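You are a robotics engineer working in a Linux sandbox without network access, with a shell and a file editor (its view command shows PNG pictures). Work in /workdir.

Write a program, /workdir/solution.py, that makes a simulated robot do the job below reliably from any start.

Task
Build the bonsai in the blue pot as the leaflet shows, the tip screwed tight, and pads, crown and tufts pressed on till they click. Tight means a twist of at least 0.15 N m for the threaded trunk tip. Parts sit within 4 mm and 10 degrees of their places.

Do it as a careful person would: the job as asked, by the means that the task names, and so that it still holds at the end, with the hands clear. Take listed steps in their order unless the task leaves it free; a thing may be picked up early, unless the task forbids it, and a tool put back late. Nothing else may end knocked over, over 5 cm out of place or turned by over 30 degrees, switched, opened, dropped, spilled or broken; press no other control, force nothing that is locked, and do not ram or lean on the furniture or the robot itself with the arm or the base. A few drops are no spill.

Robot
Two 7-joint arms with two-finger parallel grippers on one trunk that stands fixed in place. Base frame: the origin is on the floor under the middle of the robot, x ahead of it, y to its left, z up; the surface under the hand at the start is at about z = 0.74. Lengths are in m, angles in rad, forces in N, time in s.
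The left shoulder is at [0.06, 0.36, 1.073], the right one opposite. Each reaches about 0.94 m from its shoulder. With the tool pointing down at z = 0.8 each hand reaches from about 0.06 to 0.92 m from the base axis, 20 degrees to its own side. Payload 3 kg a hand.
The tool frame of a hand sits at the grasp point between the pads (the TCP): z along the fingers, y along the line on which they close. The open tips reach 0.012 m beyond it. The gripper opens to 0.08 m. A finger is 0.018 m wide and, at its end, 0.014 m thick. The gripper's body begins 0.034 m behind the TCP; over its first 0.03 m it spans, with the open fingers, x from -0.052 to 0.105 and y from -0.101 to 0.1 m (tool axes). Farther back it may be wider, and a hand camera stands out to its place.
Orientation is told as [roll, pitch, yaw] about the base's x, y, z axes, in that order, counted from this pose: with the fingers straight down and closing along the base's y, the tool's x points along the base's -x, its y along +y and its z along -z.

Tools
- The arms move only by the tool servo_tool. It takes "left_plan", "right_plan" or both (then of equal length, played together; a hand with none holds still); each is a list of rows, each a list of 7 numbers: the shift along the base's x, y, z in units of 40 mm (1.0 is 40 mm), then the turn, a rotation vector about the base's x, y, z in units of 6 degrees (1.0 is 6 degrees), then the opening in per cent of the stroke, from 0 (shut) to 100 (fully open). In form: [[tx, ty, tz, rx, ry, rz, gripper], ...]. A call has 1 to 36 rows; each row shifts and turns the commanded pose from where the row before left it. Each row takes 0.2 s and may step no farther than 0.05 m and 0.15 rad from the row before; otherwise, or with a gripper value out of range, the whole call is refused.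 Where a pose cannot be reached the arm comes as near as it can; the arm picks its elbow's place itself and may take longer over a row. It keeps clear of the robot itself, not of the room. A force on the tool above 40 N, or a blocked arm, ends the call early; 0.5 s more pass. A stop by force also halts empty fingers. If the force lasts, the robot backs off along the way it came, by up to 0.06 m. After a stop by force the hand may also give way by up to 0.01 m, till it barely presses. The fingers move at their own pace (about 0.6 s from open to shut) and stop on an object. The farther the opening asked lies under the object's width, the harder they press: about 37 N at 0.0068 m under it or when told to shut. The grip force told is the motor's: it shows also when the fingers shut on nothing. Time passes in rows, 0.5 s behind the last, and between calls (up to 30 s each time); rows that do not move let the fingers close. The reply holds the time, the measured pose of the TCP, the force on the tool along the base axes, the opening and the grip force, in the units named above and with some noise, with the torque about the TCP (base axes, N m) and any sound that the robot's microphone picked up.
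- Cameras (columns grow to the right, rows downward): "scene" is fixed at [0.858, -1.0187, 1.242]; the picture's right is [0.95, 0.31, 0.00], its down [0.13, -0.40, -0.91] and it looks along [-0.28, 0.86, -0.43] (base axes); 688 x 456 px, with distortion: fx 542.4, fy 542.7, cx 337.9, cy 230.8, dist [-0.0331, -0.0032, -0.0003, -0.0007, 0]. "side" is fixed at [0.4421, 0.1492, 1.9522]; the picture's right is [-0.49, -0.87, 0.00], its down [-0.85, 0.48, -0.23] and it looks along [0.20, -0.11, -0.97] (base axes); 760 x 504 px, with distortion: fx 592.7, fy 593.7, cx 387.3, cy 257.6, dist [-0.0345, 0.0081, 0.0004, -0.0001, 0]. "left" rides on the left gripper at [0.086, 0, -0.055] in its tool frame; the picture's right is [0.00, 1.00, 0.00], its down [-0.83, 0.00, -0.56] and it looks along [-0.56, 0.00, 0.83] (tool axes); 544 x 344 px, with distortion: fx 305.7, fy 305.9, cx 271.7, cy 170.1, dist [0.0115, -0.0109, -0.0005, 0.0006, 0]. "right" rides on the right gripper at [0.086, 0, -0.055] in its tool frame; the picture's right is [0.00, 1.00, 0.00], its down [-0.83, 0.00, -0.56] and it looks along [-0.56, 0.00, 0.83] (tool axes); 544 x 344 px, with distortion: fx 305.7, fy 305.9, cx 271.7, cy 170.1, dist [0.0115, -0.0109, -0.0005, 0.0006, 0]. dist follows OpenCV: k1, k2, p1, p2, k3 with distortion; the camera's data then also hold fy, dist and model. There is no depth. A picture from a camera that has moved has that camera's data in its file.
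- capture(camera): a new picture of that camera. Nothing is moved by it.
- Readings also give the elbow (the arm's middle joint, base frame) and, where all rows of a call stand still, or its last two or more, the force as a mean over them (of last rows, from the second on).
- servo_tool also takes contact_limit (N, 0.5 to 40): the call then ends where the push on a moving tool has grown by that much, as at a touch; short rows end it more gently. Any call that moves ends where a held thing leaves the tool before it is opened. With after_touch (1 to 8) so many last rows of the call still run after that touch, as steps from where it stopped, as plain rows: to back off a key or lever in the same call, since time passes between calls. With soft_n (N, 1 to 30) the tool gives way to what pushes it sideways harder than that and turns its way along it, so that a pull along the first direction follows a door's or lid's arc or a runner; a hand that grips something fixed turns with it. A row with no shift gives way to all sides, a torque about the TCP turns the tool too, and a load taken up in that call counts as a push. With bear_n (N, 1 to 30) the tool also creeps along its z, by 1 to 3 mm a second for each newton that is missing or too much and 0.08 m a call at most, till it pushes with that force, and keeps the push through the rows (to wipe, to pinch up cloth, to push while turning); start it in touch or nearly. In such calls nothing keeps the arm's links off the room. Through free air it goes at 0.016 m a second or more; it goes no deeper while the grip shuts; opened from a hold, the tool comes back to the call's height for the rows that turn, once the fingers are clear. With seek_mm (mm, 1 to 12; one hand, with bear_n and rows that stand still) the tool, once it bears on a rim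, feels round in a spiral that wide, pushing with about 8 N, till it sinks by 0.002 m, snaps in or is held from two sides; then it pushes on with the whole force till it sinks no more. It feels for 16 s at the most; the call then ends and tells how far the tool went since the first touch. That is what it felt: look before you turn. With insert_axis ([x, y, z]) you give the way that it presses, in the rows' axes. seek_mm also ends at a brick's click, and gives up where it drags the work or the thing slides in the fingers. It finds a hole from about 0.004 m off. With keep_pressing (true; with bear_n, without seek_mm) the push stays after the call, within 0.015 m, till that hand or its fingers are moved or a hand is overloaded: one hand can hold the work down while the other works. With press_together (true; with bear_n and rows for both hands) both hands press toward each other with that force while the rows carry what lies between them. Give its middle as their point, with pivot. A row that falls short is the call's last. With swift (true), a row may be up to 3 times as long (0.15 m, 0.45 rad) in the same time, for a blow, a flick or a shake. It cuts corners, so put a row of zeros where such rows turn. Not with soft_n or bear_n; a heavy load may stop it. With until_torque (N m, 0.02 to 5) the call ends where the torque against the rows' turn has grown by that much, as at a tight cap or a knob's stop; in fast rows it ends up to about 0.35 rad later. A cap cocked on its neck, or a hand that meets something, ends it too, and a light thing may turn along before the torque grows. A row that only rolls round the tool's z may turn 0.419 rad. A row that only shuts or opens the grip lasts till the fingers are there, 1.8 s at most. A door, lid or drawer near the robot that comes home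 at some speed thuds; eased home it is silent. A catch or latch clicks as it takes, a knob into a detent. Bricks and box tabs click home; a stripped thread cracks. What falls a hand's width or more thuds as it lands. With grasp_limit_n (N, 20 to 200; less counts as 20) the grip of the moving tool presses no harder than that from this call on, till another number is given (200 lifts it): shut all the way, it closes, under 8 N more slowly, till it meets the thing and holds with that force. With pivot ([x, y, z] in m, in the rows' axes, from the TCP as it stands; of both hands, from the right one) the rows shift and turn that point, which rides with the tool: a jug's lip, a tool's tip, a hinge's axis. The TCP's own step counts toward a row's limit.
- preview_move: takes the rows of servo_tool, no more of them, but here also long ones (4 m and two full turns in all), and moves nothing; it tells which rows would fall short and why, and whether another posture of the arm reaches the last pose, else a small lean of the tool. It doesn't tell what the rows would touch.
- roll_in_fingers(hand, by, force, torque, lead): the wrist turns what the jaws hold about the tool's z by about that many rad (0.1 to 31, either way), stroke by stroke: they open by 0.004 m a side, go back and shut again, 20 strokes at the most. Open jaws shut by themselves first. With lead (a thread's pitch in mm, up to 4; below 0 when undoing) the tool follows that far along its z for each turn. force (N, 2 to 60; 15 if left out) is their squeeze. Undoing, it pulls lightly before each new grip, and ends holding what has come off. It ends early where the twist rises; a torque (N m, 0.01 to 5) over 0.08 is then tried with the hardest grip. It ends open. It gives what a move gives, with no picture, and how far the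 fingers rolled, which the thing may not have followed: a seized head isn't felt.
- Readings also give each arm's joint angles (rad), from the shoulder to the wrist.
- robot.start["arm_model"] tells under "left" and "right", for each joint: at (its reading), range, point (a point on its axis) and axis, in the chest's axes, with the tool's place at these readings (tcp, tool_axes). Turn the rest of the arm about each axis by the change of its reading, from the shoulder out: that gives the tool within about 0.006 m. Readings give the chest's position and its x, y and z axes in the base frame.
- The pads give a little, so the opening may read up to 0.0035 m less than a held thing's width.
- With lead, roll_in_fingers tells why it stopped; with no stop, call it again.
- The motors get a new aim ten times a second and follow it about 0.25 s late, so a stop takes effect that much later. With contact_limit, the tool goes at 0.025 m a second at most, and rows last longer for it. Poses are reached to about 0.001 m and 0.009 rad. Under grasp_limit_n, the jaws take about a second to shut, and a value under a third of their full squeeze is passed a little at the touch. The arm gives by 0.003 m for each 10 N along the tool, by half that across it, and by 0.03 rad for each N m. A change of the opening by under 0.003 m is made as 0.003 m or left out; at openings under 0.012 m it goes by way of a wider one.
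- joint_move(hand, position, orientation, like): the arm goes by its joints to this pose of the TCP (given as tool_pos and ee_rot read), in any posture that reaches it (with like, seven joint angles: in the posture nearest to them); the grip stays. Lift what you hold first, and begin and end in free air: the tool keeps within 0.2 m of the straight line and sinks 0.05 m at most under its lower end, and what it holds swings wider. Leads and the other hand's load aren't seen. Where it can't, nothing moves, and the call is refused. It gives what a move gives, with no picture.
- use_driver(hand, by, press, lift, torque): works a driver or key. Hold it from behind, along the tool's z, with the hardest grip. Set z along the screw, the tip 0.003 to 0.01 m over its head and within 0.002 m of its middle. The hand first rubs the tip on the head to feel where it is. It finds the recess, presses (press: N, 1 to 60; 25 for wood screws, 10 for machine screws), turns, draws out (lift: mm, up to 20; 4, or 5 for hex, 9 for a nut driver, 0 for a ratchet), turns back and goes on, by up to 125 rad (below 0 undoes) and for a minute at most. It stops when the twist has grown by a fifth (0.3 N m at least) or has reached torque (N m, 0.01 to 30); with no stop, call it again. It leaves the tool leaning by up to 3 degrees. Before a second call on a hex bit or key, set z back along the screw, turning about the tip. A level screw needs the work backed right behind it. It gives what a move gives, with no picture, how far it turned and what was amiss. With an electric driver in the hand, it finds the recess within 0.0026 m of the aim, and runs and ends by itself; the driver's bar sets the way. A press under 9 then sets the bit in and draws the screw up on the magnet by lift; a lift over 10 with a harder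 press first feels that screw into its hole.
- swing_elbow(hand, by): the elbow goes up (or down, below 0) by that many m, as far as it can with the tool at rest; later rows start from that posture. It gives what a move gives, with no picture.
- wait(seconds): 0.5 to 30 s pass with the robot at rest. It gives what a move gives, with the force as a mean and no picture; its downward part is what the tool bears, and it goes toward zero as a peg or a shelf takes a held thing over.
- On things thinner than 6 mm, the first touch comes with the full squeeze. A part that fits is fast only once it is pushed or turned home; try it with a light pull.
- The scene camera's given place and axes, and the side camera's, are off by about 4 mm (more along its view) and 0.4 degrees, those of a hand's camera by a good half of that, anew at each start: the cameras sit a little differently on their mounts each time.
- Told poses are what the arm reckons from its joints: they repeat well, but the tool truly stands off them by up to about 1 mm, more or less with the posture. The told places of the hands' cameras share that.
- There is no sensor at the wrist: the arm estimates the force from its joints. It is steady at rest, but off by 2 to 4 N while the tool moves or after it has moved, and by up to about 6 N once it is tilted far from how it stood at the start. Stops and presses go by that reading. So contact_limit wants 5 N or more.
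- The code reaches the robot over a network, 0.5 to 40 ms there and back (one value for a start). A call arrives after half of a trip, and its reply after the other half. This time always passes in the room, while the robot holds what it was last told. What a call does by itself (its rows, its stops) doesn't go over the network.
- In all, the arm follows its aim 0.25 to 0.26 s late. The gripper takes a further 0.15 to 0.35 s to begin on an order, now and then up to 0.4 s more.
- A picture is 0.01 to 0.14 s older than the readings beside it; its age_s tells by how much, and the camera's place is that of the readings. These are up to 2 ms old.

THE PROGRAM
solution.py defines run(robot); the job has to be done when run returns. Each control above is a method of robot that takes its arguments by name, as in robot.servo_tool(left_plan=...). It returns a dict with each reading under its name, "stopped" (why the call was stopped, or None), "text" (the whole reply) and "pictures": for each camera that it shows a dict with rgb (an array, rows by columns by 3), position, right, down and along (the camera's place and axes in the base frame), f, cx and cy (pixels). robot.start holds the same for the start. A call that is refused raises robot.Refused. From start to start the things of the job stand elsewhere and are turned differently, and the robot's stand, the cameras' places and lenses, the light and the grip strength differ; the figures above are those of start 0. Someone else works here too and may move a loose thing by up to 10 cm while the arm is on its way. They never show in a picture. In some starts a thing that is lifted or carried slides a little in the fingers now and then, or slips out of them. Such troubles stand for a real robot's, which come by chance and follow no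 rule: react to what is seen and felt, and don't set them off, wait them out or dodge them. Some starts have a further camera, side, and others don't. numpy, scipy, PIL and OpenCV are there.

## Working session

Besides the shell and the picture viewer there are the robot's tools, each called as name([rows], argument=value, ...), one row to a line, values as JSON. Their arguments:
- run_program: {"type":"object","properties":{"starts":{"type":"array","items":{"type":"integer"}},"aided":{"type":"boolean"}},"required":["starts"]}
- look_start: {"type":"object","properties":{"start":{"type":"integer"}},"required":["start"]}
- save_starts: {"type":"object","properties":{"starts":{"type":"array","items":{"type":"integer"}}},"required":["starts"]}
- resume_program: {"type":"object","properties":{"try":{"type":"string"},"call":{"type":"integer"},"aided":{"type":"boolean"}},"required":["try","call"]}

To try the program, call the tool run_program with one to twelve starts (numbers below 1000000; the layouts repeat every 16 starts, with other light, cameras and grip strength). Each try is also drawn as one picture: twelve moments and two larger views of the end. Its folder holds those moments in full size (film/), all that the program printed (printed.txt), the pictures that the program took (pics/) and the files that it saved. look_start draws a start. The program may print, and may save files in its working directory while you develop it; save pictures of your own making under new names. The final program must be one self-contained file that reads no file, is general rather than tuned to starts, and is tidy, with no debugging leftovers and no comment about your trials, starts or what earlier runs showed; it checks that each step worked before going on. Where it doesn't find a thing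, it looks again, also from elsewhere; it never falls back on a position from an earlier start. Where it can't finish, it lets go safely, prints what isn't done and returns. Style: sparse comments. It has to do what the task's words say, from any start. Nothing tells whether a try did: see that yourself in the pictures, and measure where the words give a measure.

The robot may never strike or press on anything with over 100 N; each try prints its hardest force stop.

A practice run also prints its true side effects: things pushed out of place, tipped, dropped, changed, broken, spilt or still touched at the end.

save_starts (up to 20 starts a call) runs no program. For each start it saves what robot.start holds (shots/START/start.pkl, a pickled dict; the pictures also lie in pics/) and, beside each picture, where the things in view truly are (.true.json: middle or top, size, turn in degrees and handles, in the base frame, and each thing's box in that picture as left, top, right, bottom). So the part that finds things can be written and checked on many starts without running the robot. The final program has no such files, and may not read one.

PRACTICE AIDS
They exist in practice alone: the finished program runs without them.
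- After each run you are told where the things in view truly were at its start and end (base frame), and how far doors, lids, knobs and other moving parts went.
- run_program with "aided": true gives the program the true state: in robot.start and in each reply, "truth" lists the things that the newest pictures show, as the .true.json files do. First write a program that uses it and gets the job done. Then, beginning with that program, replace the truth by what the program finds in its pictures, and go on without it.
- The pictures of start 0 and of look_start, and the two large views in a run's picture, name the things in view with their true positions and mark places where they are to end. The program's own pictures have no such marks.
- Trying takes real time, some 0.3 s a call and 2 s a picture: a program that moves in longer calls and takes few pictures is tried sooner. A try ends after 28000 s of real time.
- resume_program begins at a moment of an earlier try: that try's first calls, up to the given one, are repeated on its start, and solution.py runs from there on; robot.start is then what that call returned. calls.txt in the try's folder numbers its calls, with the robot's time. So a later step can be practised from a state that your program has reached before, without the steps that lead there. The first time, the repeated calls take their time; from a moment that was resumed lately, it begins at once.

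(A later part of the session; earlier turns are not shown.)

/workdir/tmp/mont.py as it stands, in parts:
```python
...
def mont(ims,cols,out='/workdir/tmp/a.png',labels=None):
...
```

```bash
cd /workdir; ls; ls src tmp runs; cat src/a_base.py src/b_models.py
```

```text
pics
runs
shots
solution.py
src
start0
tmp
runs:
002_start0
003_start0
004_start0
005_start0
006_start0
007_start6
008_start0
009_start0

src:
a_base.py
b_models.py
c_view.py

tmp:
a.png
all.pkl
all1.pkl
b.png
build_all.py
build_all2.py
build_sec.py
build_sec2.py
c1.py
c2.py
geo.py
init_sec.pkl
lib0.py
lib1.py
mk.sh
mont.py
off.py
ov0.png
ov1.png
ov2.png
ov23.png
ov3.png
sec.pkl
truth.py
"""Builds the cloud bonsai kit with two arms, guided by the hand cameras."""
import cv2
import numpy as np
from scipy.interpolate import CubicSpline
from scipy.spatial.transform import Rotation

MM = 1e-3
UP = np.array([0.0, 0.0, 1.0])
DOWNWARD = np.diag([-1.0, 1.0, -1.0])
HANDS = ("left", "right")


# ---------------------------------------------------------------- geometry

def unit(v):
    v = np.asarray(v, float)
    return v / np.maximum(np.linalg.norm(v, axis=-1, keepdims=True), 1e-12)


def norm(v):
    return float(np.linalg.norm(v))


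def turn(rotvec):
    return cv2.Rodrigues(np.asarray(rotvec, float))[0]


def rotvec(R):
    return Rotation.from_matrix(R).as_rotvec()


def yawed(angle):
    return turn(UP * angle)


def align(a, b):
    """The smallest turn that takes direction a to direction b."""
    axis = np.cross(unit(a), unit(b))
    return turn(unit(axis) * np.arctan2(norm(axis), unit(a) @ unit(b)))


def pose(R=None, p=(0, 0, 0)):
    T = np.eye(4)
    T[:3, 3] = p
    if R is not None:
        T[:3, :3] = R
    return T


def inverse(T):
    return pose(T[:3, :3].T, -T[:3, :3].T @ T[:3, 3])


def apply(T, points):
    return np.asarray(points, float) @ T[:3, :3].T + T[:3, 3]


def shifted(T, by):
    return pose(T[:3, :3], T[:3, 3] + by)


def nudged(T, step):
    """T shifted by step[:3] and turned about its origin by step[3:]."""
    return pose(turn(step[3:]) @ T[:3, :3], T[:3, 3] + step[:3])


def difference(A, B):
    """The shift and turn that take pose B to pose A."""
    return np.r_[A[:3, 3] - B[:3, 3], rotvec(A[:3, :3] @ B[:3, :3].T)]


def heading(v):
    return float(np.arctan2(v[1], v[0]))


def tilt_of(T):
    return float(np.arccos(np.clip(T[2, 2], -1, 1)))


def ring(x, y, z, r, n=16):
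    a = np.arange(n) * 2 * np.pi / n
    return np.c_[x + r * np.cos(a), y + r * np.sin(a), np.full(n, z)]


# ---------------------------------------------------------------- the kit (mm; built parts share the pot's axes)

BARK, DISC, HOLE, PEG, RIM, IN_MOSS, STEEL, LEAF, BLOSSOM, STONE, BLANK = range(1, 12)
# The mix of red, green and blue in which a material stands out; all zero means any contrast.
MATERIALS = {m: np.array(mix, float) for m, mix in {
    BARK: (-0.33, -0.33, -0.33), DISC: (0.4, 0.3, 0.4), HOLE: (-0.4, -0.3, -0.4), PEG: (-1.5, 1.5, 0),
    RIM: (0, -1, 1), IN_MOSS: (0, -1, 1), STEEL: (0, 0, 0), LEAF: (-0.6, 0, -0.2), BLOSSOM: (0.5, -1, 0),
    STONE: (0, 0, 0)}.items()}
# How far a material's contour strays from its model, in mm.
ROUGHNESS = np.array([1, 0.7, 0.1, 0.1, 0.2, 0.5, 0.2, 0.3, 1.5, 1.5, 0.8, 1]) * MM
COVERS = [(DISC, BARK), (HOLE, DISC), (PEG, BARK), (STEEL, IN_MOSS), (STEEL, RIM), (PEG, IN_MOSS), (STEEL, DISC),
          (STEEL, HOLE), (STEEL, BARK)]

SECTION_HEIGHT = 25.5
PEG_FOOT, PEG_LENGTH = 28.0, 9.0
# foot and top as (x, y, radius), the coloured disc's radius, and each twig's nodes up to its peg
SECTIONS = {
    "red": ((0, 0, 20.9), (-4, 0, 18.8), 16.65,
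            [[(-21, 4, 13.5), (-50, 6, 11), (-72, 25, 10.6), (-85, 32, 19), (-88, 33, 25)],
             [(-21, 4, 13.5), (-51, 7, 10.6), (-82, -14.6, 9), (-99, -24, 18), (-104, -25, 25)]]),
    "yellow": ((-4, 0, 18.9), (4, -1, 17.4), 15.28,
               [[(17, 1, 13), (52, -3, 10.5), (82, -15.5, 9.3), (100, -21.5, 17.5), (104, -22, 25)],
                [(17, -1, 13), (48, -3.5, 10.8), (69.7, 22.5, 9.6), (81.5, 33, 18.4), (86, 34, 25)]]),
    "blue": ((4, -1, 17.7), (2, 3, 16.1), 13.85,
             [[(0, 13, 13), (5, 39, 10.7), (18.7, 59, 9.7), (26, 71.3, 17.5), (27, 74, 25)],
              [(1, 13, 13), (4, 39, 10.2), (-19, 56, 9.2), (-29.7, 66.5, 17.5), (-30, 70, 25)]]),
    "white": ((2, 3, 16.1), (-3, 0, 14.8), 12.55,
              [[(-11, -1, 13), (-32, 0.2, 10.5), (-44, -4.6, 10.5), (-54, -7.4, 17.2), (-56, -8, 25)]]),
    "orange": ((-3, 0, 14.9), (0, 0, 13.1), 10.83,
               [[(11, -1, 12.7), (26, -8.6, 12), (43, -7.7, 12), (49.3, -6.8, 18), (52, -8, 25)]]),
}
MOSS, STUMP_TOP, ROD_TOP, STUD_TOP = 43.5, 58.0, 186.0, 198.7
ROD = (-8, 16)
HOLLOWS = {"large rock": (66, -34, 16.7), "medium rock": (74, 28, 13.65), "small rock": (-72, -36, 10.65)}
TUFT_PEGS = [(24, -40, 46.3), (-36, -40, 46.3)]
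# (height, radius) pairs of the round parts
PROFILES = {
    "large rock": [(0, 15), (10, 15.5), (18, 17.6), (28, 15), (36, 9.5), (40, 3)],
    "medium rock": [(0, 12), (8, 12.3), (14, 13.5), (22, 11.5), (28, 7.3), (31, 2.3)],
    "small rock": [(0, 9), (7, 9.3), (12, 10.8), (18, 9.5), (23.5, 6), (26, 2)],
    "tuft": [(0, 9.6), (5.4, 13.9), (10.7, 14.1), (17.2, 11.6), (21.4, 4.9)],
    "pad": [(0, 21), (6, 25.9), (12, 25.3), (19, 20.9), (23.9, 7)],
    "crown": [(0, 21), (7, 26.5), (15, 26.5), (25, 21), (31, 7)],
    "tip": [(0, 13), (15.2, 12.8), (26.2, 7.2), (30, 4)],
}
TIP_PEG_FOOT = 30.0


class Model:
    """A body as convex pieces, each a material and its corner points; higher pieces cover lower ones."""

    def __init__(self, pieces):
        pieces = sorted(pieces, key=lambda piece: piece[1][:, 2].max())
        self.points = np.vstack([points for _, points in pieces]) * MM
        ends = np.cumsum([0] + [len(points) for _, points in pieces])
        self.pieces = [(m, np.arange(ends[i], ends[i + 1])) for i, (m, _) in enumerate(pieces)]


def box(x0, x1, y0, y1, z0, z1):
    return np.array([[x, y, z] for x in (x0, x1) for y in (y0, y1) for z in (z0, z1)], float)


def lathe(x, y, profile, n=16):
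    return np.vstack([ring(x, y, z, r, n) for z, r in profile])


def twig_line(nodes, n=12):
    line = CubicSpline(np.linspace(0, 1, len(nodes)), nodes, bc_type="natural")(np.linspace(0, 1, n + 1))
    return line, np.linspace(5.8, 2.8, n + 1)


def twig_pieces(nodes):
    line, radii = twig_line(nodes)
    along = unit(np.gradient(line, axis=0))
    side = unit(np.cross(UP, line[-1] - line[0]))
    side = unit(side - along * (along @ side)[:, None])
    circle = ring(0, 0, 0, 1, 12)
    rings = line[:, None] + radii[:, None, None] * (side[:, None] * circle[:, :1]
                                                    + np.cross(along, side)[:, None] * circle[:, 1:2])
    return [(BARK, np.vstack(rings[i:i + 2])) for i in range(len(line) - 1)]


def peg_pieces(x, y, z):
    return [(BARK, lathe(x, y, [(z - 3.3, 5.9), (z, 5.9)])),
            (PEG, lathe(x, y, [(z, 2.04), (z + PEG_LENGTH - 1.1, 2.04), (z + PEG_LENGTH - 0.1, 1.04)], 12))]


def section_pieces(name):
    foot, top, disc, twigs = SECTIONS[name]
    h = SECTION_HEIGHT
    pieces = [(BARK, np.vstack([ring(foot[0], foot[1], 0, foot[2]), ring(top[0], top[1], h - 0.1, top[2])])),
              (DISC, ring(top[0], top[1], h, disc, 32))]
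    pieces.append((HOLE, box(-4.11, 4.11, -4.11, 4.11, h + 0.02, h + 0.02)))
    for nodes in twigs:
        pieces += twig_pieces(nodes) + peg_pieces(*nodes[-1][:2], PEG_FOOT)
    return pieces


def rod_pieces(above):
    x, y = ROD
    return [(STEEL, box(x - 4, x + 4, y - 4, y + 4, above, ROD_TOP)),
            (STEEL, lathe(x, y, [(ROD_TOP, 2.9), (STUD_TOP - 1, 2.9), (STUD_TOP, 1.9)]))]


def tray_pieces():
    x, y, wall, rim = 105, 70, 5.8, 47
    pieces = []
    for s in (-1, 1):
        pieces.append((RIM, np.vstack([box(12 - x, x - 12, s * (y - wall), s * (y - wall), MOSS, rim),
                                       box(12 - x, x - 12, s * y, s * y, rim, rim)])))
        pieces.append((RIM, np.vstack([box(s * (x - wall), s * (x - wall), 12 - y, y - 12, MOSS, rim),
                                       box(s * x, s * x, 12 - y, y - 12, rim, rim)])))
        pieces += [(BLANK, box(s * (x - 14), s * (x + 2), t * (y - 14), t * (y + 2), MOSS, rim + 1)) for t in (-1, 1)]
    pieces += [(IN_MOSS, ring(hx, hy, MOSS, r, 32)) for hx, hy, r in HOLLOWS.values()]
    for px, py, pz in TUFT_PEGS:
        pieces += [(IN_MOSS, lathe(px, py, [(MOSS, 5.75), (pz, 5.75)])),
                   (BLANK, lathe(px, py, [(pz, 2), (pz + PEG_LENGTH, 2)]))]
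    return pieces + [(IN_MOSS, lathe(*ROD, [(MOSS, 28.5), (STUMP_TOP, 20.9)]))]


def part_pieces(kind):
    if kind in SECTIONS:
        return section_pieces(kind)
    if kind == "tip":
        return [(BARK, lathe(0, 0, PROFILES[kind][:3])), (BARK, lathe(0, 0, PROFILES[kind][2:]))] + peg_pieces(
            0, 0, TIP_PEG_FOOT)
    material = STONE if kind in HOLLOWS else BLOSSOM if kind == "tuft" else LEAF
    return [(material, lathe(0, 0, PROFILES[kind], 24))]


def finger_pieces(width):
    """Both fingers in the tool frame, in m."""
    pieces = []
    for s in (-1, 1):
        inner = s * width / 2 / MM
        tip = box(-9.5, 9.5, inner, inner + s * 15, -10, 12)
        shank = np.vstack([box(-10, 10, inner + s * 4, inner + s * 15, -10, -10),
                           box(-11, 11, inner + s * 14, inner + s * 27, -50, -26)])
        pieces += [tip * MM, shank * MM]
    return pieces


MODELS = {kind: Model(part_pieces(kind)) for kind in [*SECTIONS, *PROFILES]}
BARE_POT = Model(tray_pieces() + rod_pieces(STUMP_TOP))
```

```bash
cd /workdir; cat src/c_view.py; cat tmp/lib1.py; cat tmp/mk.sh; cat tmp/off.py tmp/mont.py tmp/truth.py
```

```text
# ---------------------------------------------------------------- pictures and edge fitting

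MOUNT_SPREAD = np.array([0.003, 0.003, 0.003, 0.005, 0.005, 0.005, 0.004])


class View:
    """A picture with its camera; `mount` is the hand's shared correction of the told camera pose."""

    def __init__(self, picture, mount=None, tool=None, width=None):
        self.rgb = cv2.GaussianBlur(np.asarray(picture["rgb"], np.float32), (0, 0), 0.6)
        self.size = np.array(self.rgb.shape[1::-1])
        axes = np.array([picture[k] for k in ("right", "down", "along")], float).T
        self.told = pose(Rotation.from_matrix(axes).as_matrix(), picture["position"])
        self.told_focal = np.array([picture["f"], picture.get("fy", picture["f"])], float)
        self.centre = np.array([picture["cx"], picture["cy"]], float)
        self.dist = np.array(picture.get("dist", np.zeros(5)), float)
        self.mount = np.zeros(7) if mount is None else mount
        self.tool, self.width = tool, width

    @property
    def camera(self):
        return self.told @ nudged(np.eye(4), self.mount[:6])

    @property
    def focal(self):
        return self.told_focal * (1 + self.mount[6])

    def local(self, points):
        camera = self.camera
        return (np.asarray(points, float) - camera[:3, 3]) @ camera[:3, :3]

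    def project(self, points):
        q = self.local(points)
        z = np.maximum(q[..., 2], 1e-3)
        x, y = q[..., 0] / z, q[..., 1] / z
        k1, k2, p1, p2, k3 = self.dist
        r2 = np.minimum(x * x + y * y, 1.5)
        k = 1 + r2 * (k1 + r2 * (k2 + r2 * k3))
        xy = np.stack([x * k + 2 * p1 * x * y + p2 * (r2 + 2 * x * x),
                       y * k + 2 * p2 * x * y + p1 * (r2 + 2 * y * y)], -1)
        return xy * self.focal + self.centre

    def rays(self, pixels):
        matrix = np.array([[self.focal[0], 0, self.centre[0]], [0, self.focal[1], self.centre[1]], [0, 0, 1]])
        xy = cv2.undistortPoints(np.asarray(pixels, float).reshape(-1, 1, 2), matrix, self.dist).reshape(-1, 2)
        return unit(np.c_[xy, np.ones(len(xy))] @ self.camera[:3, :3].T)

    def at_height(self, pixels, z):
        rays, eye = self.rays(pixels), self.camera[:3, 3]
        return eye + rays * ((z - eye[2]) / np.minimum(rays[:, 2], -0.05))[:, None]

    def inside(self, uv, margin=2):
        return np.all((uv >= margin) & (uv <= self.size - 1 - margin), -1)

    def sample(self, uv, image=None):
        image = self.rgb if image is None else image
        grid = np.asarray(uv, np.float32).reshape(len(uv), -1, 2)
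        values = cv2.remap(image, grid, None, cv2.INTER_LINEAR, borderMode=cv2.BORDER_REPLICATE)
        return values.reshape(uv.shape[:-1] + image.shape[2:])

    def paint(self, canvas, points, value):
        if np.all(self.local(points)[:, 2] > 0.005):
            corners = np.clip(self.project(points), -3000, 3000).astype(np.float32)
            cv2.fillConvexPoly(canvas, np.int32(cv2.convexHull(corners) * 16), value, shift=4)

    def fingers(self):
        """The mask of the hand's own fingers."""
        mask = np.zeros(self.rgb.shape[:2], np.uint8)
        if self.tool is not None:
            for piece in finger_pieces(self.width):
                self.paint(mask, apply(self.tool, piece), 1)
        return cv2.dilate(mask, np.ones((7, 7), np.uint8)) > 0


def outline(view, model, T, hidden=None, spacing=2.5):
    """Visible contour samples of a model: (corner a, corner b, blend, image normal, material)."""
    world = apply(T, model.points)
    uv = view.project(world)
    ahead = view.local(world)[:, 2] > 0.005
    layer = np.zeros(view.rgb.shape[:2], np.uint8)
    found = []
    for material, index in model.pieces:
        if not ahead[index].all() or np.abs(uv[index]).max() > 3000:
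            continue
        hull = index[cv2.convexHull(uv[index].astype(np.float32), returnPoints=False).ravel()]
        cv2.fillConvexPoly(layer, np.int32(uv[hull] * 16), material, shift=4)
        if material == BLANK:
            continue
        after = np.roll(hull, -1)
        side = uv[after] - uv[hull]
        length = np.linalg.norm(side, axis=1) + 1e-9
        ends = np.cumsum(length)
        along = np.arange(spacing / 2, ends[-1], spacing)
        k = np.searchsorted(ends, along)
        normal = side[k, ::-1] / length[k, None] * [1, -1]
        found.append((hull[k], after[k], 1 - (ends[k] - along) / length[k], normal, np.full(len(k), material)))
    if not found:
        return None
    a, b, blend, normal, material = (np.concatenate(x) for x in zip(*found))
    at = uv[a] + (uv[b] - uv[a]) * blend[:, None]
    keep = view.inside(at, 4)
    inner, outer = (np.int32(np.clip(at + normal * s, 0, view.size - 1) + 0.5) for s in (-1.5, 2))
    keep &= (layer[inner[:, 1], inner[:, 0]] == material) & (layer[outer[:, 1], outer[:, 0]] != material)
    beyond = layer[outer[:, 1], outer[:, 0]]
    keep &= beyond != BLANK
    for covering, covered in COVERS:
        keep &= (material != covered) | (beyond != covering)
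    if hidden is not None:
        keep &= ~hidden[inner[:, 1], inner[:, 0]] & ~hidden[outer[:, 1], outer[:, 0]]
    return tuple(x[keep] for x in (a, b, blend, normal, material)) if keep.any() else None


def edge_strength(view, at, normal, material, offsets):
    """How much like the material's border the picture looks at each offset along the normals."""
    steps = np.r_[offsets[0] - 1, offsets[0] - 0.5, offsets, offsets[-1] + 0.5, offsets[-1] + 1]
    line = at[:, None] + normal[:, None] * steps[:, None]
    across = normal[:, None, ::-1] * [1, -1]
    colour = sum(view.sample(line + across * k) for k in (-1, 0, 1)) / 3
    change = colour[:, :-4] - colour[:, 4:]
    level = (colour[:, :-4] + colour[:, 4:]).mean(-1) / 2 + 25
    strength = np.zeros(change.shape[:2])
    for m in np.unique(material):
        rows, mix = material == m, MATERIALS[m]
        strength[rows] = change[rows] @ mix if np.any(mix) else np.linalg.norm(change[rows], axis=-1) * 0.6
    return strength, level


def find_edges(view, at, normal, material, reach):
    """The nearest clear border along each normal: (pixels, weights)."""
    offsets = np.arange(-reach, reach + 0.1, 0.5)
    strength, level = edge_strength(view, at, normal, material, offsets)
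    peak = (strength[:, 1:-1] >= strength[:, :-2]) & (strength[:, 1:-1] > strength[:, 2:])
    contrast = (strength / level)[:, 1:-1]
    merit = peak * np.clip(contrast, 0, 0.5) * np.exp(-0.5 * (offsets[1:-1] / (0.7 * reach)) ** 2)
    best, rows = merit.argmax(1), np.arange(len(at))
    low, mid, high = (strength[rows, best + k] for k in range(3))
    offset = offsets[best + 1] + 0.25 * (high - low) / np.maximum(2 * mid - low - high, 1e-6)
    weight = (merit[rows, best] > 0) * np.clip((contrast[rows, best] - 0.03) / 0.12, 0, 1)
    return at + normal * np.where(weight > 0, offset, 0)[:, None], weight


class Fit:
    """A fitted pose, its covariance, and per material the share of the contour that was seen."""

    def __init__(self, T, covariance, seen):
        self.T, self.covariance, self.seen = T, covariance, seen

    def share(self, *materials):
        hits = [self.seen[m] for m in materials or self.seen if m in self.seen]
        return float(np.concatenate(hits).mean()) if hits else 0.0


def fit_pose(model, start, views, spread, reaches=(6, 4, 3, 2), prior=None, hidden=None, mounts=()):
    """Slides the model's contours onto the pictures' edges.

    spread is the doubt about `prior` (shift, turn; base axes); `mounts` are refined along with the pose."""
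    T = start
    prior = start if prior is None else prior
    hidden = hidden or [view.fingers() for view in views]
    spread = np.concatenate([spread] + [MOUNT_SPREAD] * len(mounts))
    covariance, seen = np.diag(spread ** 2), {}
    for reach in reaches:
        blocks = [edge_equations(view, model, T, mask, reach, mounts) for view, mask in zip(views, hidden)]
        blocks = [block for block in blocks if block is not None]
        if not blocks:
            return Fit(T, covariance, {})
        J, miss, weight, noise, material = (np.concatenate(x) for x in zip(*blocks))
        offset = np.concatenate([difference(T, prior), *mounts])
        step = np.zeros(len(spread))
        for _ in range(5):
            w = (weight / noise) ** 2 / (1 + ((miss + J @ step) / np.maximum(noise, reach / 4)) ** 2) / 4
            covariance = np.linalg.inv((J.T * w) @ J + np.diag(spread ** -2))
            step = -covariance @ ((J.T * w) @ miss + offset / spread ** 2)
        T = nudged(T, step[:6])
        for i, mount in enumerate(mounts):
            mount += step[6 + 7 * i:13 + 7 * i]
        hit = (weight > 0.2) & (np.abs(miss + J @ step) < 1.5 * noise)
        seen = {m: hit[material == m] for m in np.unique(material)}
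    return Fit(T, covariance[:6, :6], seen)


def edge_equations(view, model, T, hidden, reach, mounts):
    """Per contour sample: the derivatives of its miss, the miss, its weight, its noise and its material."""
    samples = outline(view, model, T, hidden)
    if samples is None:
        return None
    a, b, blend, normal, material = samples
    local = model.points[a] + (model.points[b] - model.points[a]) * blend[:, None]
    at = view.project(apply(T, local))
    noise = np.hypot(0.4, ROUGHNESS[material] * view.focal[0] / view.local(apply(T, local))[:, 2])
    edge, weight = find_edges(view, at, normal, material, max(reach, np.round(2 * np.median(noise))))
    J = np.zeros((len(at), 6 + 7 * len(mounts)))
    for i, step in enumerate(np.eye(6) * 1e-5):
        J[:, i] = ((view.project(apply(nudged(T, step), local)) - at) * normal).sum(1) / 1e-5
    for k, mount in enumerate(mounts):
        for i in range(7 if mount is view.mount else 0):
            mount[i] += 1e-5
            J[:, 6 + 7 * k + i] = ((view.project(apply(T, local)) - at) * normal).sum(1) / 1e-5
            mount[i] -= 1e-5
    return J, ((at - edge) * normal).sum(1), weight, noise, material
np.set_printoptions(precision=2,suppress=True,linewidth=170)
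def T_(x,y,z,yaw=0,pitch=0): return pose(yawed(np.radians(yaw))@turn([0,-np.radians(pitch),0])@DOWNWARD,[x,y,z])
def show(T): return np.r_[T[:3,3]*1e3,np.degrees(Rotation.from_matrix(T[:3,:3]).as_euler('xyz'))]
class Bot:
    def __init__(s,robot):
        s.r=robot; s.last=robot.start; s.grip={h:robot.start[h+'_gripper_width']/.0008 for h in HANDS}; s.mount={h:np.zeros(7) for h in HANDS}
    def tool(s,h): return pose(Rotation.from_euler('xyz',s.last[h+'_ee_rot']).as_matrix()@DOWNWARD,s.last[h+'_tool_pos'])
    def send(s,h,rows,**kw):
        s.last=s.r.servo_tool(**{h+'_plan':[[float(v) for v in r] for r in rows]},**kw); return s.last
    def go(s,h,T,step=0.045,still=0,**kw):
        d=difference(T,s.tool(h)); n=int(max(1,np.ceil(norm(d[:3])/step),np.ceil(norm(d[3:])/.14)))
        rows=[[*(d[:3]/n/.04),*(np.degrees(d[3:])/n/6),s.grip[h]]]*n+[[0]*6+[s.grip[h]]]*still
        while rows:
            s.send(h,rows[:36],**kw); rows=rows[36:]
            if s.last['stopped']: break
        return s.last
    def exact(s,h,T):
        for i in range(4):
            s.go(h,T); d=difference(T,s.tool(h))
            if norm(d[:3])<.0003 and norm(d[3:])<.004: break
    def jaws(s,h,w,**kw):
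        s.grip[h]=min(100,w/.0008); return s.send(h,[[0]*6+[s.grip[h]]],**kw)
    def snap(s,h):
        return View(s.r.capture(camera=h)['pictures'][h],s.mount[h],s.tool(h),s.last[h+'_gripper_width'])
    def say(s,h,tag=''):
        L=s.last; skip=('stopped','text','t','pictures','truth','chest position','chest axes')
        extra={k:v for k,v in L.items() if k not in skip and not k.startswith(('left_','right_')) and 'allow a turn' not in k}
        T=s.tool(h)
        print(tag,'t',L['t'],T[:3,3]*1e3,'F',L[h+'_force'],'M',L[h+'_moment'],'w',L[h+'_gripper_width'],L[h+'_finger_force'],L['stopped'] or '',extra or '')
def overlay(view,model,T,name):
    im=cv2.resize(np.uint8(view.rgb[:,:,::-1]),None,fx=2,fy=2,interpolation=cv2.INTER_CUBIC)
    o=outline(view,model,T,view.fingers())
    if o:
        a,b,bl,n,m=o; W=apply(T,model.points)
        for u in view.project(W[a]+(W[b]-W[a])*bl[:,None])*2+.5: cv2.circle(im,(int(u[0]+.5),int(u[1]+.5)),0,(255,255,0),-1)
    cs,_=cv2.findContours(np.uint8(view.fingers()),cv2.RETR_LIST,cv2.CHAIN_APPROX_SIMPLE); cv2.drawContours(im,[c*2 for c in cs],-1,(0,0,255),1)
    cv2.imwrite(name+'.png',im)
FREE=np.array([.004]*3+[.15]*3); FLAT=np.array([.004,.004,.001,1e-4,1e-4,.1])
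M0={'left':np.array([.99,-1.4,1.05,-2.9,-2.9,2.3,-4.5])*1e-3,'right':np.array([-.65,-.07,1.98,3.57,3.55,-1.66,.7])*1e-3}
POT0=pose(yawed(np.radians(-78.32)),[.72032,-.03407,.74])
#!/bin/bash
# experiment: core + lib1 + stdin
cd /workdir; cat src/a_base.py src/b_models.py src/c_view.py tmp/lib1.py - > solution.py
# offline helpers
import sys,glob,json,pickle,os
import numpy as np,cv2
from scipy.optimize import least_squares
np.set_printoptions(precision=2,suppress=True,linewidth=190)
def src(*names):
    g={}
    for n in names: exec(compile(open('/workdir/src/'+n+'.py').read(),n,'exec'),g)
    return g
def loadpic(path):
    c=json.load(open(path.replace('.png','.json')))
    c['rgb']=cv2.imread(path)[:,:,::-1].copy(); return c
def pics(run,cam=''):
    return [x for x in sorted(glob.glob(f'/workdir/runs/{run}*/pics/*{cam}.png'),key=lambda p:int(os.path.basename(p).split('_')[0])) if '/000_' not in x]
from mont import mont
import cv2,numpy as np,glob,sys,os
def mont(ims,cols,out='/workdir/tmp/a.png',labels=None):
    h=max(i.shape[0] for i in ims);w=max(i.shape[1] for i in ims)
    rows=(len(ims)+cols-1)//cols
    o=np.zeros((rows*h,cols*w,3),np.uint8)
    for k,i in enumerate(ims):
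        i=i.copy()
        if labels: cv2.putText(i,str(labels[k]),(3,14),0,0.5,(255,255,0),1)
        o[k//cols*h:k//cols*h+i.shape[0],k%cols*w:k%cols*w+i.shape[1]]=i
    cv2.imwrite(out,o)
if __name__=='__main__':
    d=sys.argv[1]; a,b=int(sys.argv[2]),int(sys.argv[3]); cols=int(sys.argv[4]); k=float(sys.argv[5]) if len(sys.argv)>5 else 1
    f=[x for x in sorted(glob.glob(d+'/pics/*.png')) if '000_' not in x][a:b]
    ims=[cv2.imread(x) for x in f]
    if len(sys.argv)>6:
        x0,y0,x1,y1=map(int,sys.argv[6].split(',')); ims=[i[y0:y1,x0:x1] for i in ims]
    ims=[cv2.resize(i,None,fx=k,fy=k,interpolation=cv2.INTER_CUBIC if k>1 else cv2.INTER_AREA) for i in ims]
    mont(ims,cols,labels=[os.path.basename(x)[:-4] for x in f])
import json,glob,sys
def truth(s):
    T={}
    for f in glob.glob(f'/workdir/shots/{s}/pics/*.true.json'):
        for t in json.load(open(f))['things']:
            T[(t['name'],tuple(t['centre']))]=t
    return sorted(T.values(),key=lambda t:t['name'])
if __name__=='__main__':
    names=set()
    for s in range(16):
        T=truth(s)
        for t in T: names.add(t['name'])
        print(s,[(t['name'].split()[0],*t['centre'][:2],t['yaw'],t['tilt']) for t in T if 'trunk' in t['name'] or 'pot' in t['name']])
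    print(names)
    seen=set()
    for s in range(16):
        for t in truth(s):
            k=(t['name'],tuple(t['size']))
            if k not in seen: seen.add(k); print(s,{a:b for a,b in t.items() if a!='box'})
```

View /workdir/start0/pics/000_scene.png

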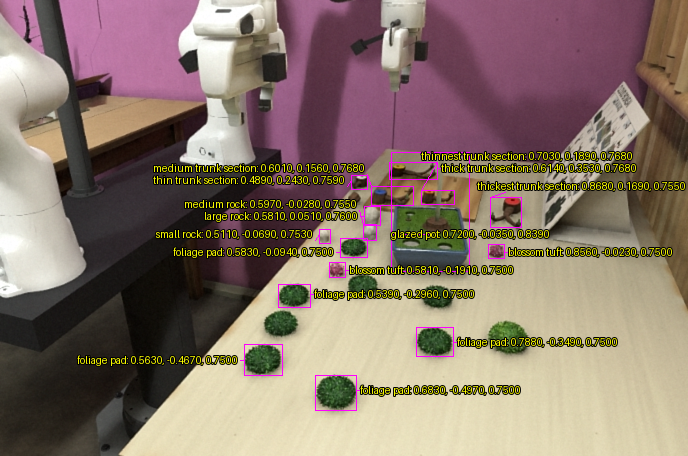

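View /workdir/start0/pics/000_side.png

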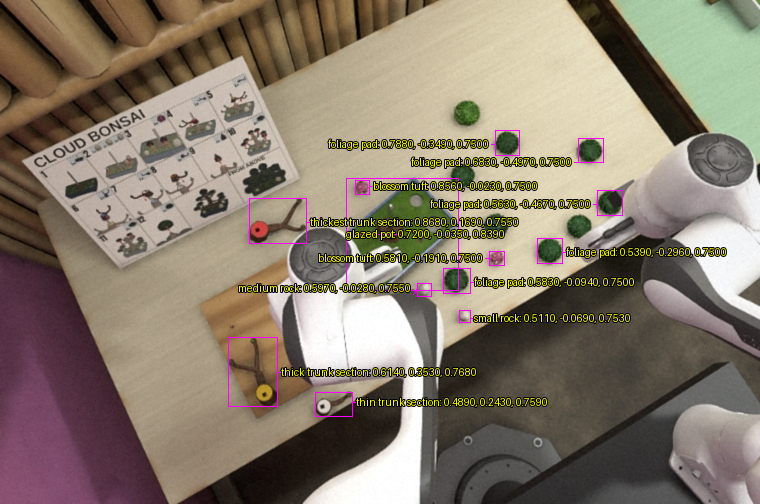

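```bash
cd /workdir; cat solution.py | tail -40; python3 tmp/truth.py | head -60
```

```text
    def go(s,h,T,step=0.045,still=0,**kw):
        d=difference(T,s.tool(h)); n=int(max(1,np.ceil(norm(d[:3])/step),np.ceil(norm(d[3:])/.14)))
        rows=[[*(d[:3]/n/.04),*(np.degrees(d[3:])/n/6),s.grip[h]]]*n+[[0]*6+[s.grip[h]]]*still
        while rows:
            s.send(h,rows[:36],**kw); rows=rows[36:]
            if s.last['stopped']: break
        return s.last
    def exact(s,h,T):
        for i in range(4):
            s.go(h,T); d=difference(T,s.tool(h))
            if norm(d[:3])<.0003 and norm(d[3:])<.004: break
    def jaws(s,h,w,**kw):
        s.grip[h]=min(100,w/.0008); return s.send(h,[[0]*6+[s.grip[h]]],**kw)
    def snap(s,h):
        return View(s.r.capture(camera=h)['pictures'][h],s.mount[h],s.tool(h),s.last[h+'_gripper_width'])
    def say(s,h,tag=''):
        L=s.last; skip=('stopped','text','t','pictures','truth','chest position','chest axes')
        extra={k:v for k,v in L.items() if k not in skip and not k.startswith(('left_','right_')) and 'allow a turn' not in k}
        T=s.tool(h)
        print(tag,'t',L['t'],T[:3,3]*1e3,'F',L[h+'_force'],'M',L[h+'_moment'],'w',L[h+'_gripper_width'],L[h+'_finger_force'],L['stopped'] or '',extra or '')
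def overlay(view,model,T,name):
    im=cv2.resize(np.uint8(view.rgb[:,:,::-1]),None,fx=2,fy=2,interpolation=cv2.INTER_CUBIC)
    o=outline(view,model,T,view.fingers())
    if o:
        a,b,bl,n,m=o; W=apply(T,model.points)
        for u in view.project(W[a]+(W[b]-W[a])*bl[:,None])*2+.5: cv2.circle(im,(int(u[0]+.5),int(u[1]+.5)),0,(255,255,0),-1)
    cs,_=cv2.findContours(np.uint8(view.fingers()),cv2.RETR_LIST,cv2.CHAIN_APPROX_SIMPLE); cv2.drawContours(im,[c*2 for c in cs],-1,(0,0,255),1)
    cv2.imwrite(name+'.png',im)
FREE=np.array([.004]*3+[.15]*3); FLAT=np.array([.004,.004,.001,1e-4,1e-4,.1])
M0={'left':np.array([.99,-1.4,1.05,-2.9,-2.9,2.3,-4.5])*1e-3,'right':np.array([-.65,-.07,1.98,3.57,3.55,-1.66,.7])*1e-3}
POT0=pose(yawed(np.radians(-78.32)),[.72032,-.03407,.74])
def run(robot):
    b=Bot(robot); b.mount={h:M0[h].copy() for h in HANDS}; h='left'; b.grip[h]=0
    b.say(h)
    b.go(h,shifted(b.tool(h),[0,0,-.028]),step=.005,contact_limit=6); b.say(h,'down')
    b.go(h,shifted(b.tool(h),[0,0,-.01]),step=.002,contact_limit=6); b.say(h,'palm')
    b.go(h,shifted(b.tool(h),[0,0,.003]))
    b.jaws(h,.045); b.say(h,'open'); print(b.last['text']); b.snap(h)
    b.last=robot.wait(seconds=1); b.say(h)
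    b.go(h,shifted(b.tool(h),[0,0,.06])); b.snap(h)
0 [('glazed', 0.72, -0.035, -78.0, 0), ('medium', 0.601, 0.156, -91.0, 0), ('thick', 0.614, 0.353, -4.0, 0), ('thickest', 0.868, 0.169, 86.0, 7), ('thin', 0.489, 0.243, 76.0, 0), ('thinnest', 0.703, 0.189, 4.0, 0)]
1 [('glazed', 0.608, -0.198, -112.0, 0), ('medium', 0.353, 0.042, -100.0, 4), ('thick', 0.493, 0.235, -12.0, 0), ('thickest', 0.479, 0.131, 174.0, 0), ('thin', 0.648, 0.205, 119.0, 0), ('thinnest', 0.525, 0.342, 37.0, 0)]
2 [('glazed', 0.698, -0.032, -92.0, 0), ('medium', 0.551, 0.156, -91.0, 0), ('thick', 0.547, 0.37, 162.0, 8), ('thickest', 0.565, 0.248, -178.0, 0), ('thin', 0.691, 0.421, 166.0, 0), ('thinnest', 0.809, 0.194, 125.0, 0)]
3 [('glazed', 0.695, 0.02, -90.0, 0), ('medium', 0.484, 0.104, 102.0, 10), ('thick', 0.683, 0.53, -11.0, 7), ('thickest', 0.591, 0.277, 19.0, 3), ('thin', 0.789, 0.277, 161.0, 0), ('thinnest', 0.701, 0.175, -14.0, 0)]
4 [('glazed', 0.745, 0.07, -90.0, 0), ('medium', 0.649, 0.233, 179.0, 14), ('thick', 0.578, 0.54, -3.0, 7), ('thickest', 0.615, 0.348, -178.0, 0), ('thin', 0.843, 0.405, 83.0, 0), ('thinnest', 0.736, 0.533, -144.0, 0)]
5 [('glazed', 0.663, -0.08, -171.0, 0), ('medium', 0.444, 0.175, -89.0, 0), ('thick', 0.476, 0.41, -160.0, 18), ('thickest', 0.454, 0.268, -176.0, 0), ('thin', 0.704, 0.232, 109.0, 0), ('thinnest', 0.6, 0.191, -105.0, 0)]
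6 [('glazed', 0.736, 0.109, 110.0, 0), ('medium', 0.551, 0.306, -91.0, 0), ('thick', 0.564, 0.503, -4.0, 0), ('thickest', 0.565, 0.398, -178.0, 0), ('thin', 0.768, 0.547, 55.0, 0), ('thinnest', 0.809, 0.435, -15.0, 0)]
7 [('glazed', 0.591, 0.015, -89.0, 0), ('medium', 0.415, 0.209, -94.0, 4), ('thick', 0.419, 0.521, 131.0, 10), ('thickest', 0.446, 0.329, -176.0, 0), ('thin', 0.678, 0.39, 104.0, 0), ('thinnest', 0.539, 0.241, 7.0, 0)]
8 [('glazed', 0.591, -0.021, -82.0, 0), ('medium', 0.491, 0.195, 62.0, 4), ('thick', 0.403, 0.527, 119.0, 7), ('thickest', 0.383, 0.336, 146.0, 2), ('thin', 0.549, 0.401, 116.0, 0), ('thinnest', 0.712, -0.021, 96.0, 0)]
9 [('glazed', 0.634, -0.08, 169.0, 0), ('medium', 0.574, 0.081, 113.0, 10), ('thick', 0.501, 0.411, 32.0, 15), ('thickest', 0.515, 0.248, -178.0, 0), ('thin', 0.695, 0.379, -1.0, 18), ('thinnest', 0.696, 0.331, -178.0, 20)]
10 [('glazed', 0.645, 0.02, -90.0, 0), ('medium', 0.479, 0.22, -95.0, 0), ('thick', 0.51, 0.468, -16.0, 19), ('thickest', 0.493, 0.341, 19.0, 7), ('thin', 0.654, 0.457, -83.0, 0), ('thinnest', 0.772, 0.273, -54.0, 0)]
11 [('glazed', 0.764, 0.073, 11.0, 0), ('medium', 0.724, 0.237, 157.0, 11), ('thick', 0.576, 0.519, 72.0, 14), ('thickest', 0.563, 0.339, -177.0, 0), ('thin', 0.784, 0.564, -171.0, 0), ('thinnest', 0.818, 0.446, 30.0, 0)]
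12 [('glazed', 0.751, -0.043, 23.0, 0), ('medium', 0.555, 0.098, 91.0, 10), ('thick', 0.724, 0.445, 25.0, 7), ('thickest', 0.496, 0.38, -167.0, 3), ('thin', 0.692, 0.153, 81.0, 0), ('thinnest', 0.748, 0.186, 78.0, 0)]
13 [('glazed', 0.729, 0.074, 178.0, 0), ('medium', 0.514, 0.19, -99.0, 4), ('thick', 0.536, 0.475, -169.0, 7), ('thickest', 0.552, 0.295, -178.0, 0), ('thin', 0.8, 0.219, -4.0, 0), ('thinnest', 0.776, 0.344, -174.0, 0)]
14 [('glazed', 0.645, 0.02, -90.0, 0), ('medium', 0.505, 0.26, -96.0, 0), ('thick', 0.549, 0.535, 44.0, 13), ('thickest', 0.526, 0.352, 177.0, 0), ('thin', 0.782, 0.143, -149.0, 0), ('thinnest', 0.74, 0.338, 5.0, 21)]
15 [('glazed', 0.645, 0.02, -90.0, 0), ('medium', 0.451, 0.162, -83.0, 15), ('thick', 0.615, 0.377, -106.0, 7), ('thickest', 0.475, 0.285, -152.0, 2), ('thin', 0.891, 0.11, -69.0, 0), ('thinnest', 0.63, 0.201, -25.0, 0)]
{'thin trunk section', 'thinnest trunk section', 'blossom tuft', 'medium trunk section', 'thick trunk section', 'thickest trunk section', 'foliage pad', 'small rock', 'glazed pot', 'large rock', 'medium rock'}
0 {'name': 'blossom tuft', 'centre': [0.856, -0.023, 0.75], 'size': [0.027, 0.027, 0.02], 'yaw': 152.0, 'tilt': 0, 'foot_top_z': [0.74, 0.76]}
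0 {'name': 'foliage pad', 'centre': [0.683, -0.497, 0.75], 'size': [0.05, 0.05, 0.021], 'yaw': 6.0, 'tilt': 0, 'foot_top_z': [0.74, 0.761]}
0 {'name': 'glazed pot', 'centre': [0.72, -0.035, 0.839], 'size': [0.21, 0.14, 0.199], 'yaw': -78.0, 'tilt': 0, 'foot_top_z': [0.74, 0.939]}
0 {'name': 'large rock', 'centre': [0.581, 0.051, 0.76], 'size': [0.036, 0.036, 0.04], 'yaw': -60.0, 'tilt': 0, 'foot_top_z': [0.74, 0.78]}
0 {'name': 'medium rock', 'centre': [0.597, -0.028, 0.755], 'size': [0.027, 0.028, 0.031], 'yaw': 109.0, 'tilt': 0, 'foot_top_z': [0.74, 0.771]}
0 {'name': 'medium trunk section', 'centre': [0.601, 0.156, 0.768], 'size': [0.069, 0.099, 0.038], 'yaw': -91.0, 'tilt': 0, 'foot_top_z': [0.749, 0.787]}
0 {'name': 'small rock', 'centre': [0.511, -0.069, 0.753], 'size': [0.023, 0.021, 0.026], 'yaw': -135.0, 'tilt': 0, 'foot_top_z': [0.74, 0.766]}
0 {'name': 'thick trunk section', 'centre': [0.614, 0.353, 0.768], 'size': [0.132, 0.068, 0.038], 'yaw': -4.0, 'tilt': 0, 'foot_top_z': [0.749, 0.786]}
0 {'name': 'thickest trunk section', 'centre': [0.868, 0.169, 0.755], 'size': [0.131, 0.07, 0.038], 'yaw': 86.0, 'tilt': 7, 'foot_top_z': [0.728, 0.783]}
0 {'name': 'thin trunk section', 'centre': [0.489, 0.243, 0.759], 'size': [0.08, 0.033, 0.038], 'yaw': 76.0, 'tilt': 0, 'foot_top_z': [0.74, 0.778]}
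0 {'name': 'thinnest trunk section', 'centre': [0.703, 0.189, 0.768], 'size': [0.076, 0.031, 0.038], 'yaw': 4.0, 'tilt': 0, 'foot_top_z': [0.749, 0.786]}
```

```bash
cd /workdir; cat > tmp/c1.py <<'E'
from off import *
for part,rng in (('a',range(0,8)),('b',range(8,16))):
    ims=[];lab=[]
    for s in rng:
        p=f'/workdir/shots/{s}/pics/000_side.png'
        if not os.path.exists(p): p=f'/workdir/shots/{s}/pics/000_scene.png'
        ims.append(cv2.resize(cv2.imread(p),(608,403),interpolation=cv2.INTER_AREA)); lab.append(f'{s} '+os.path.basename(p))
    mont(ims,3,out=f'/workdir/tmp/{part}.png',labels=lab)
E
cd tmp && python3 c1.py
```

```text
(no output)
```

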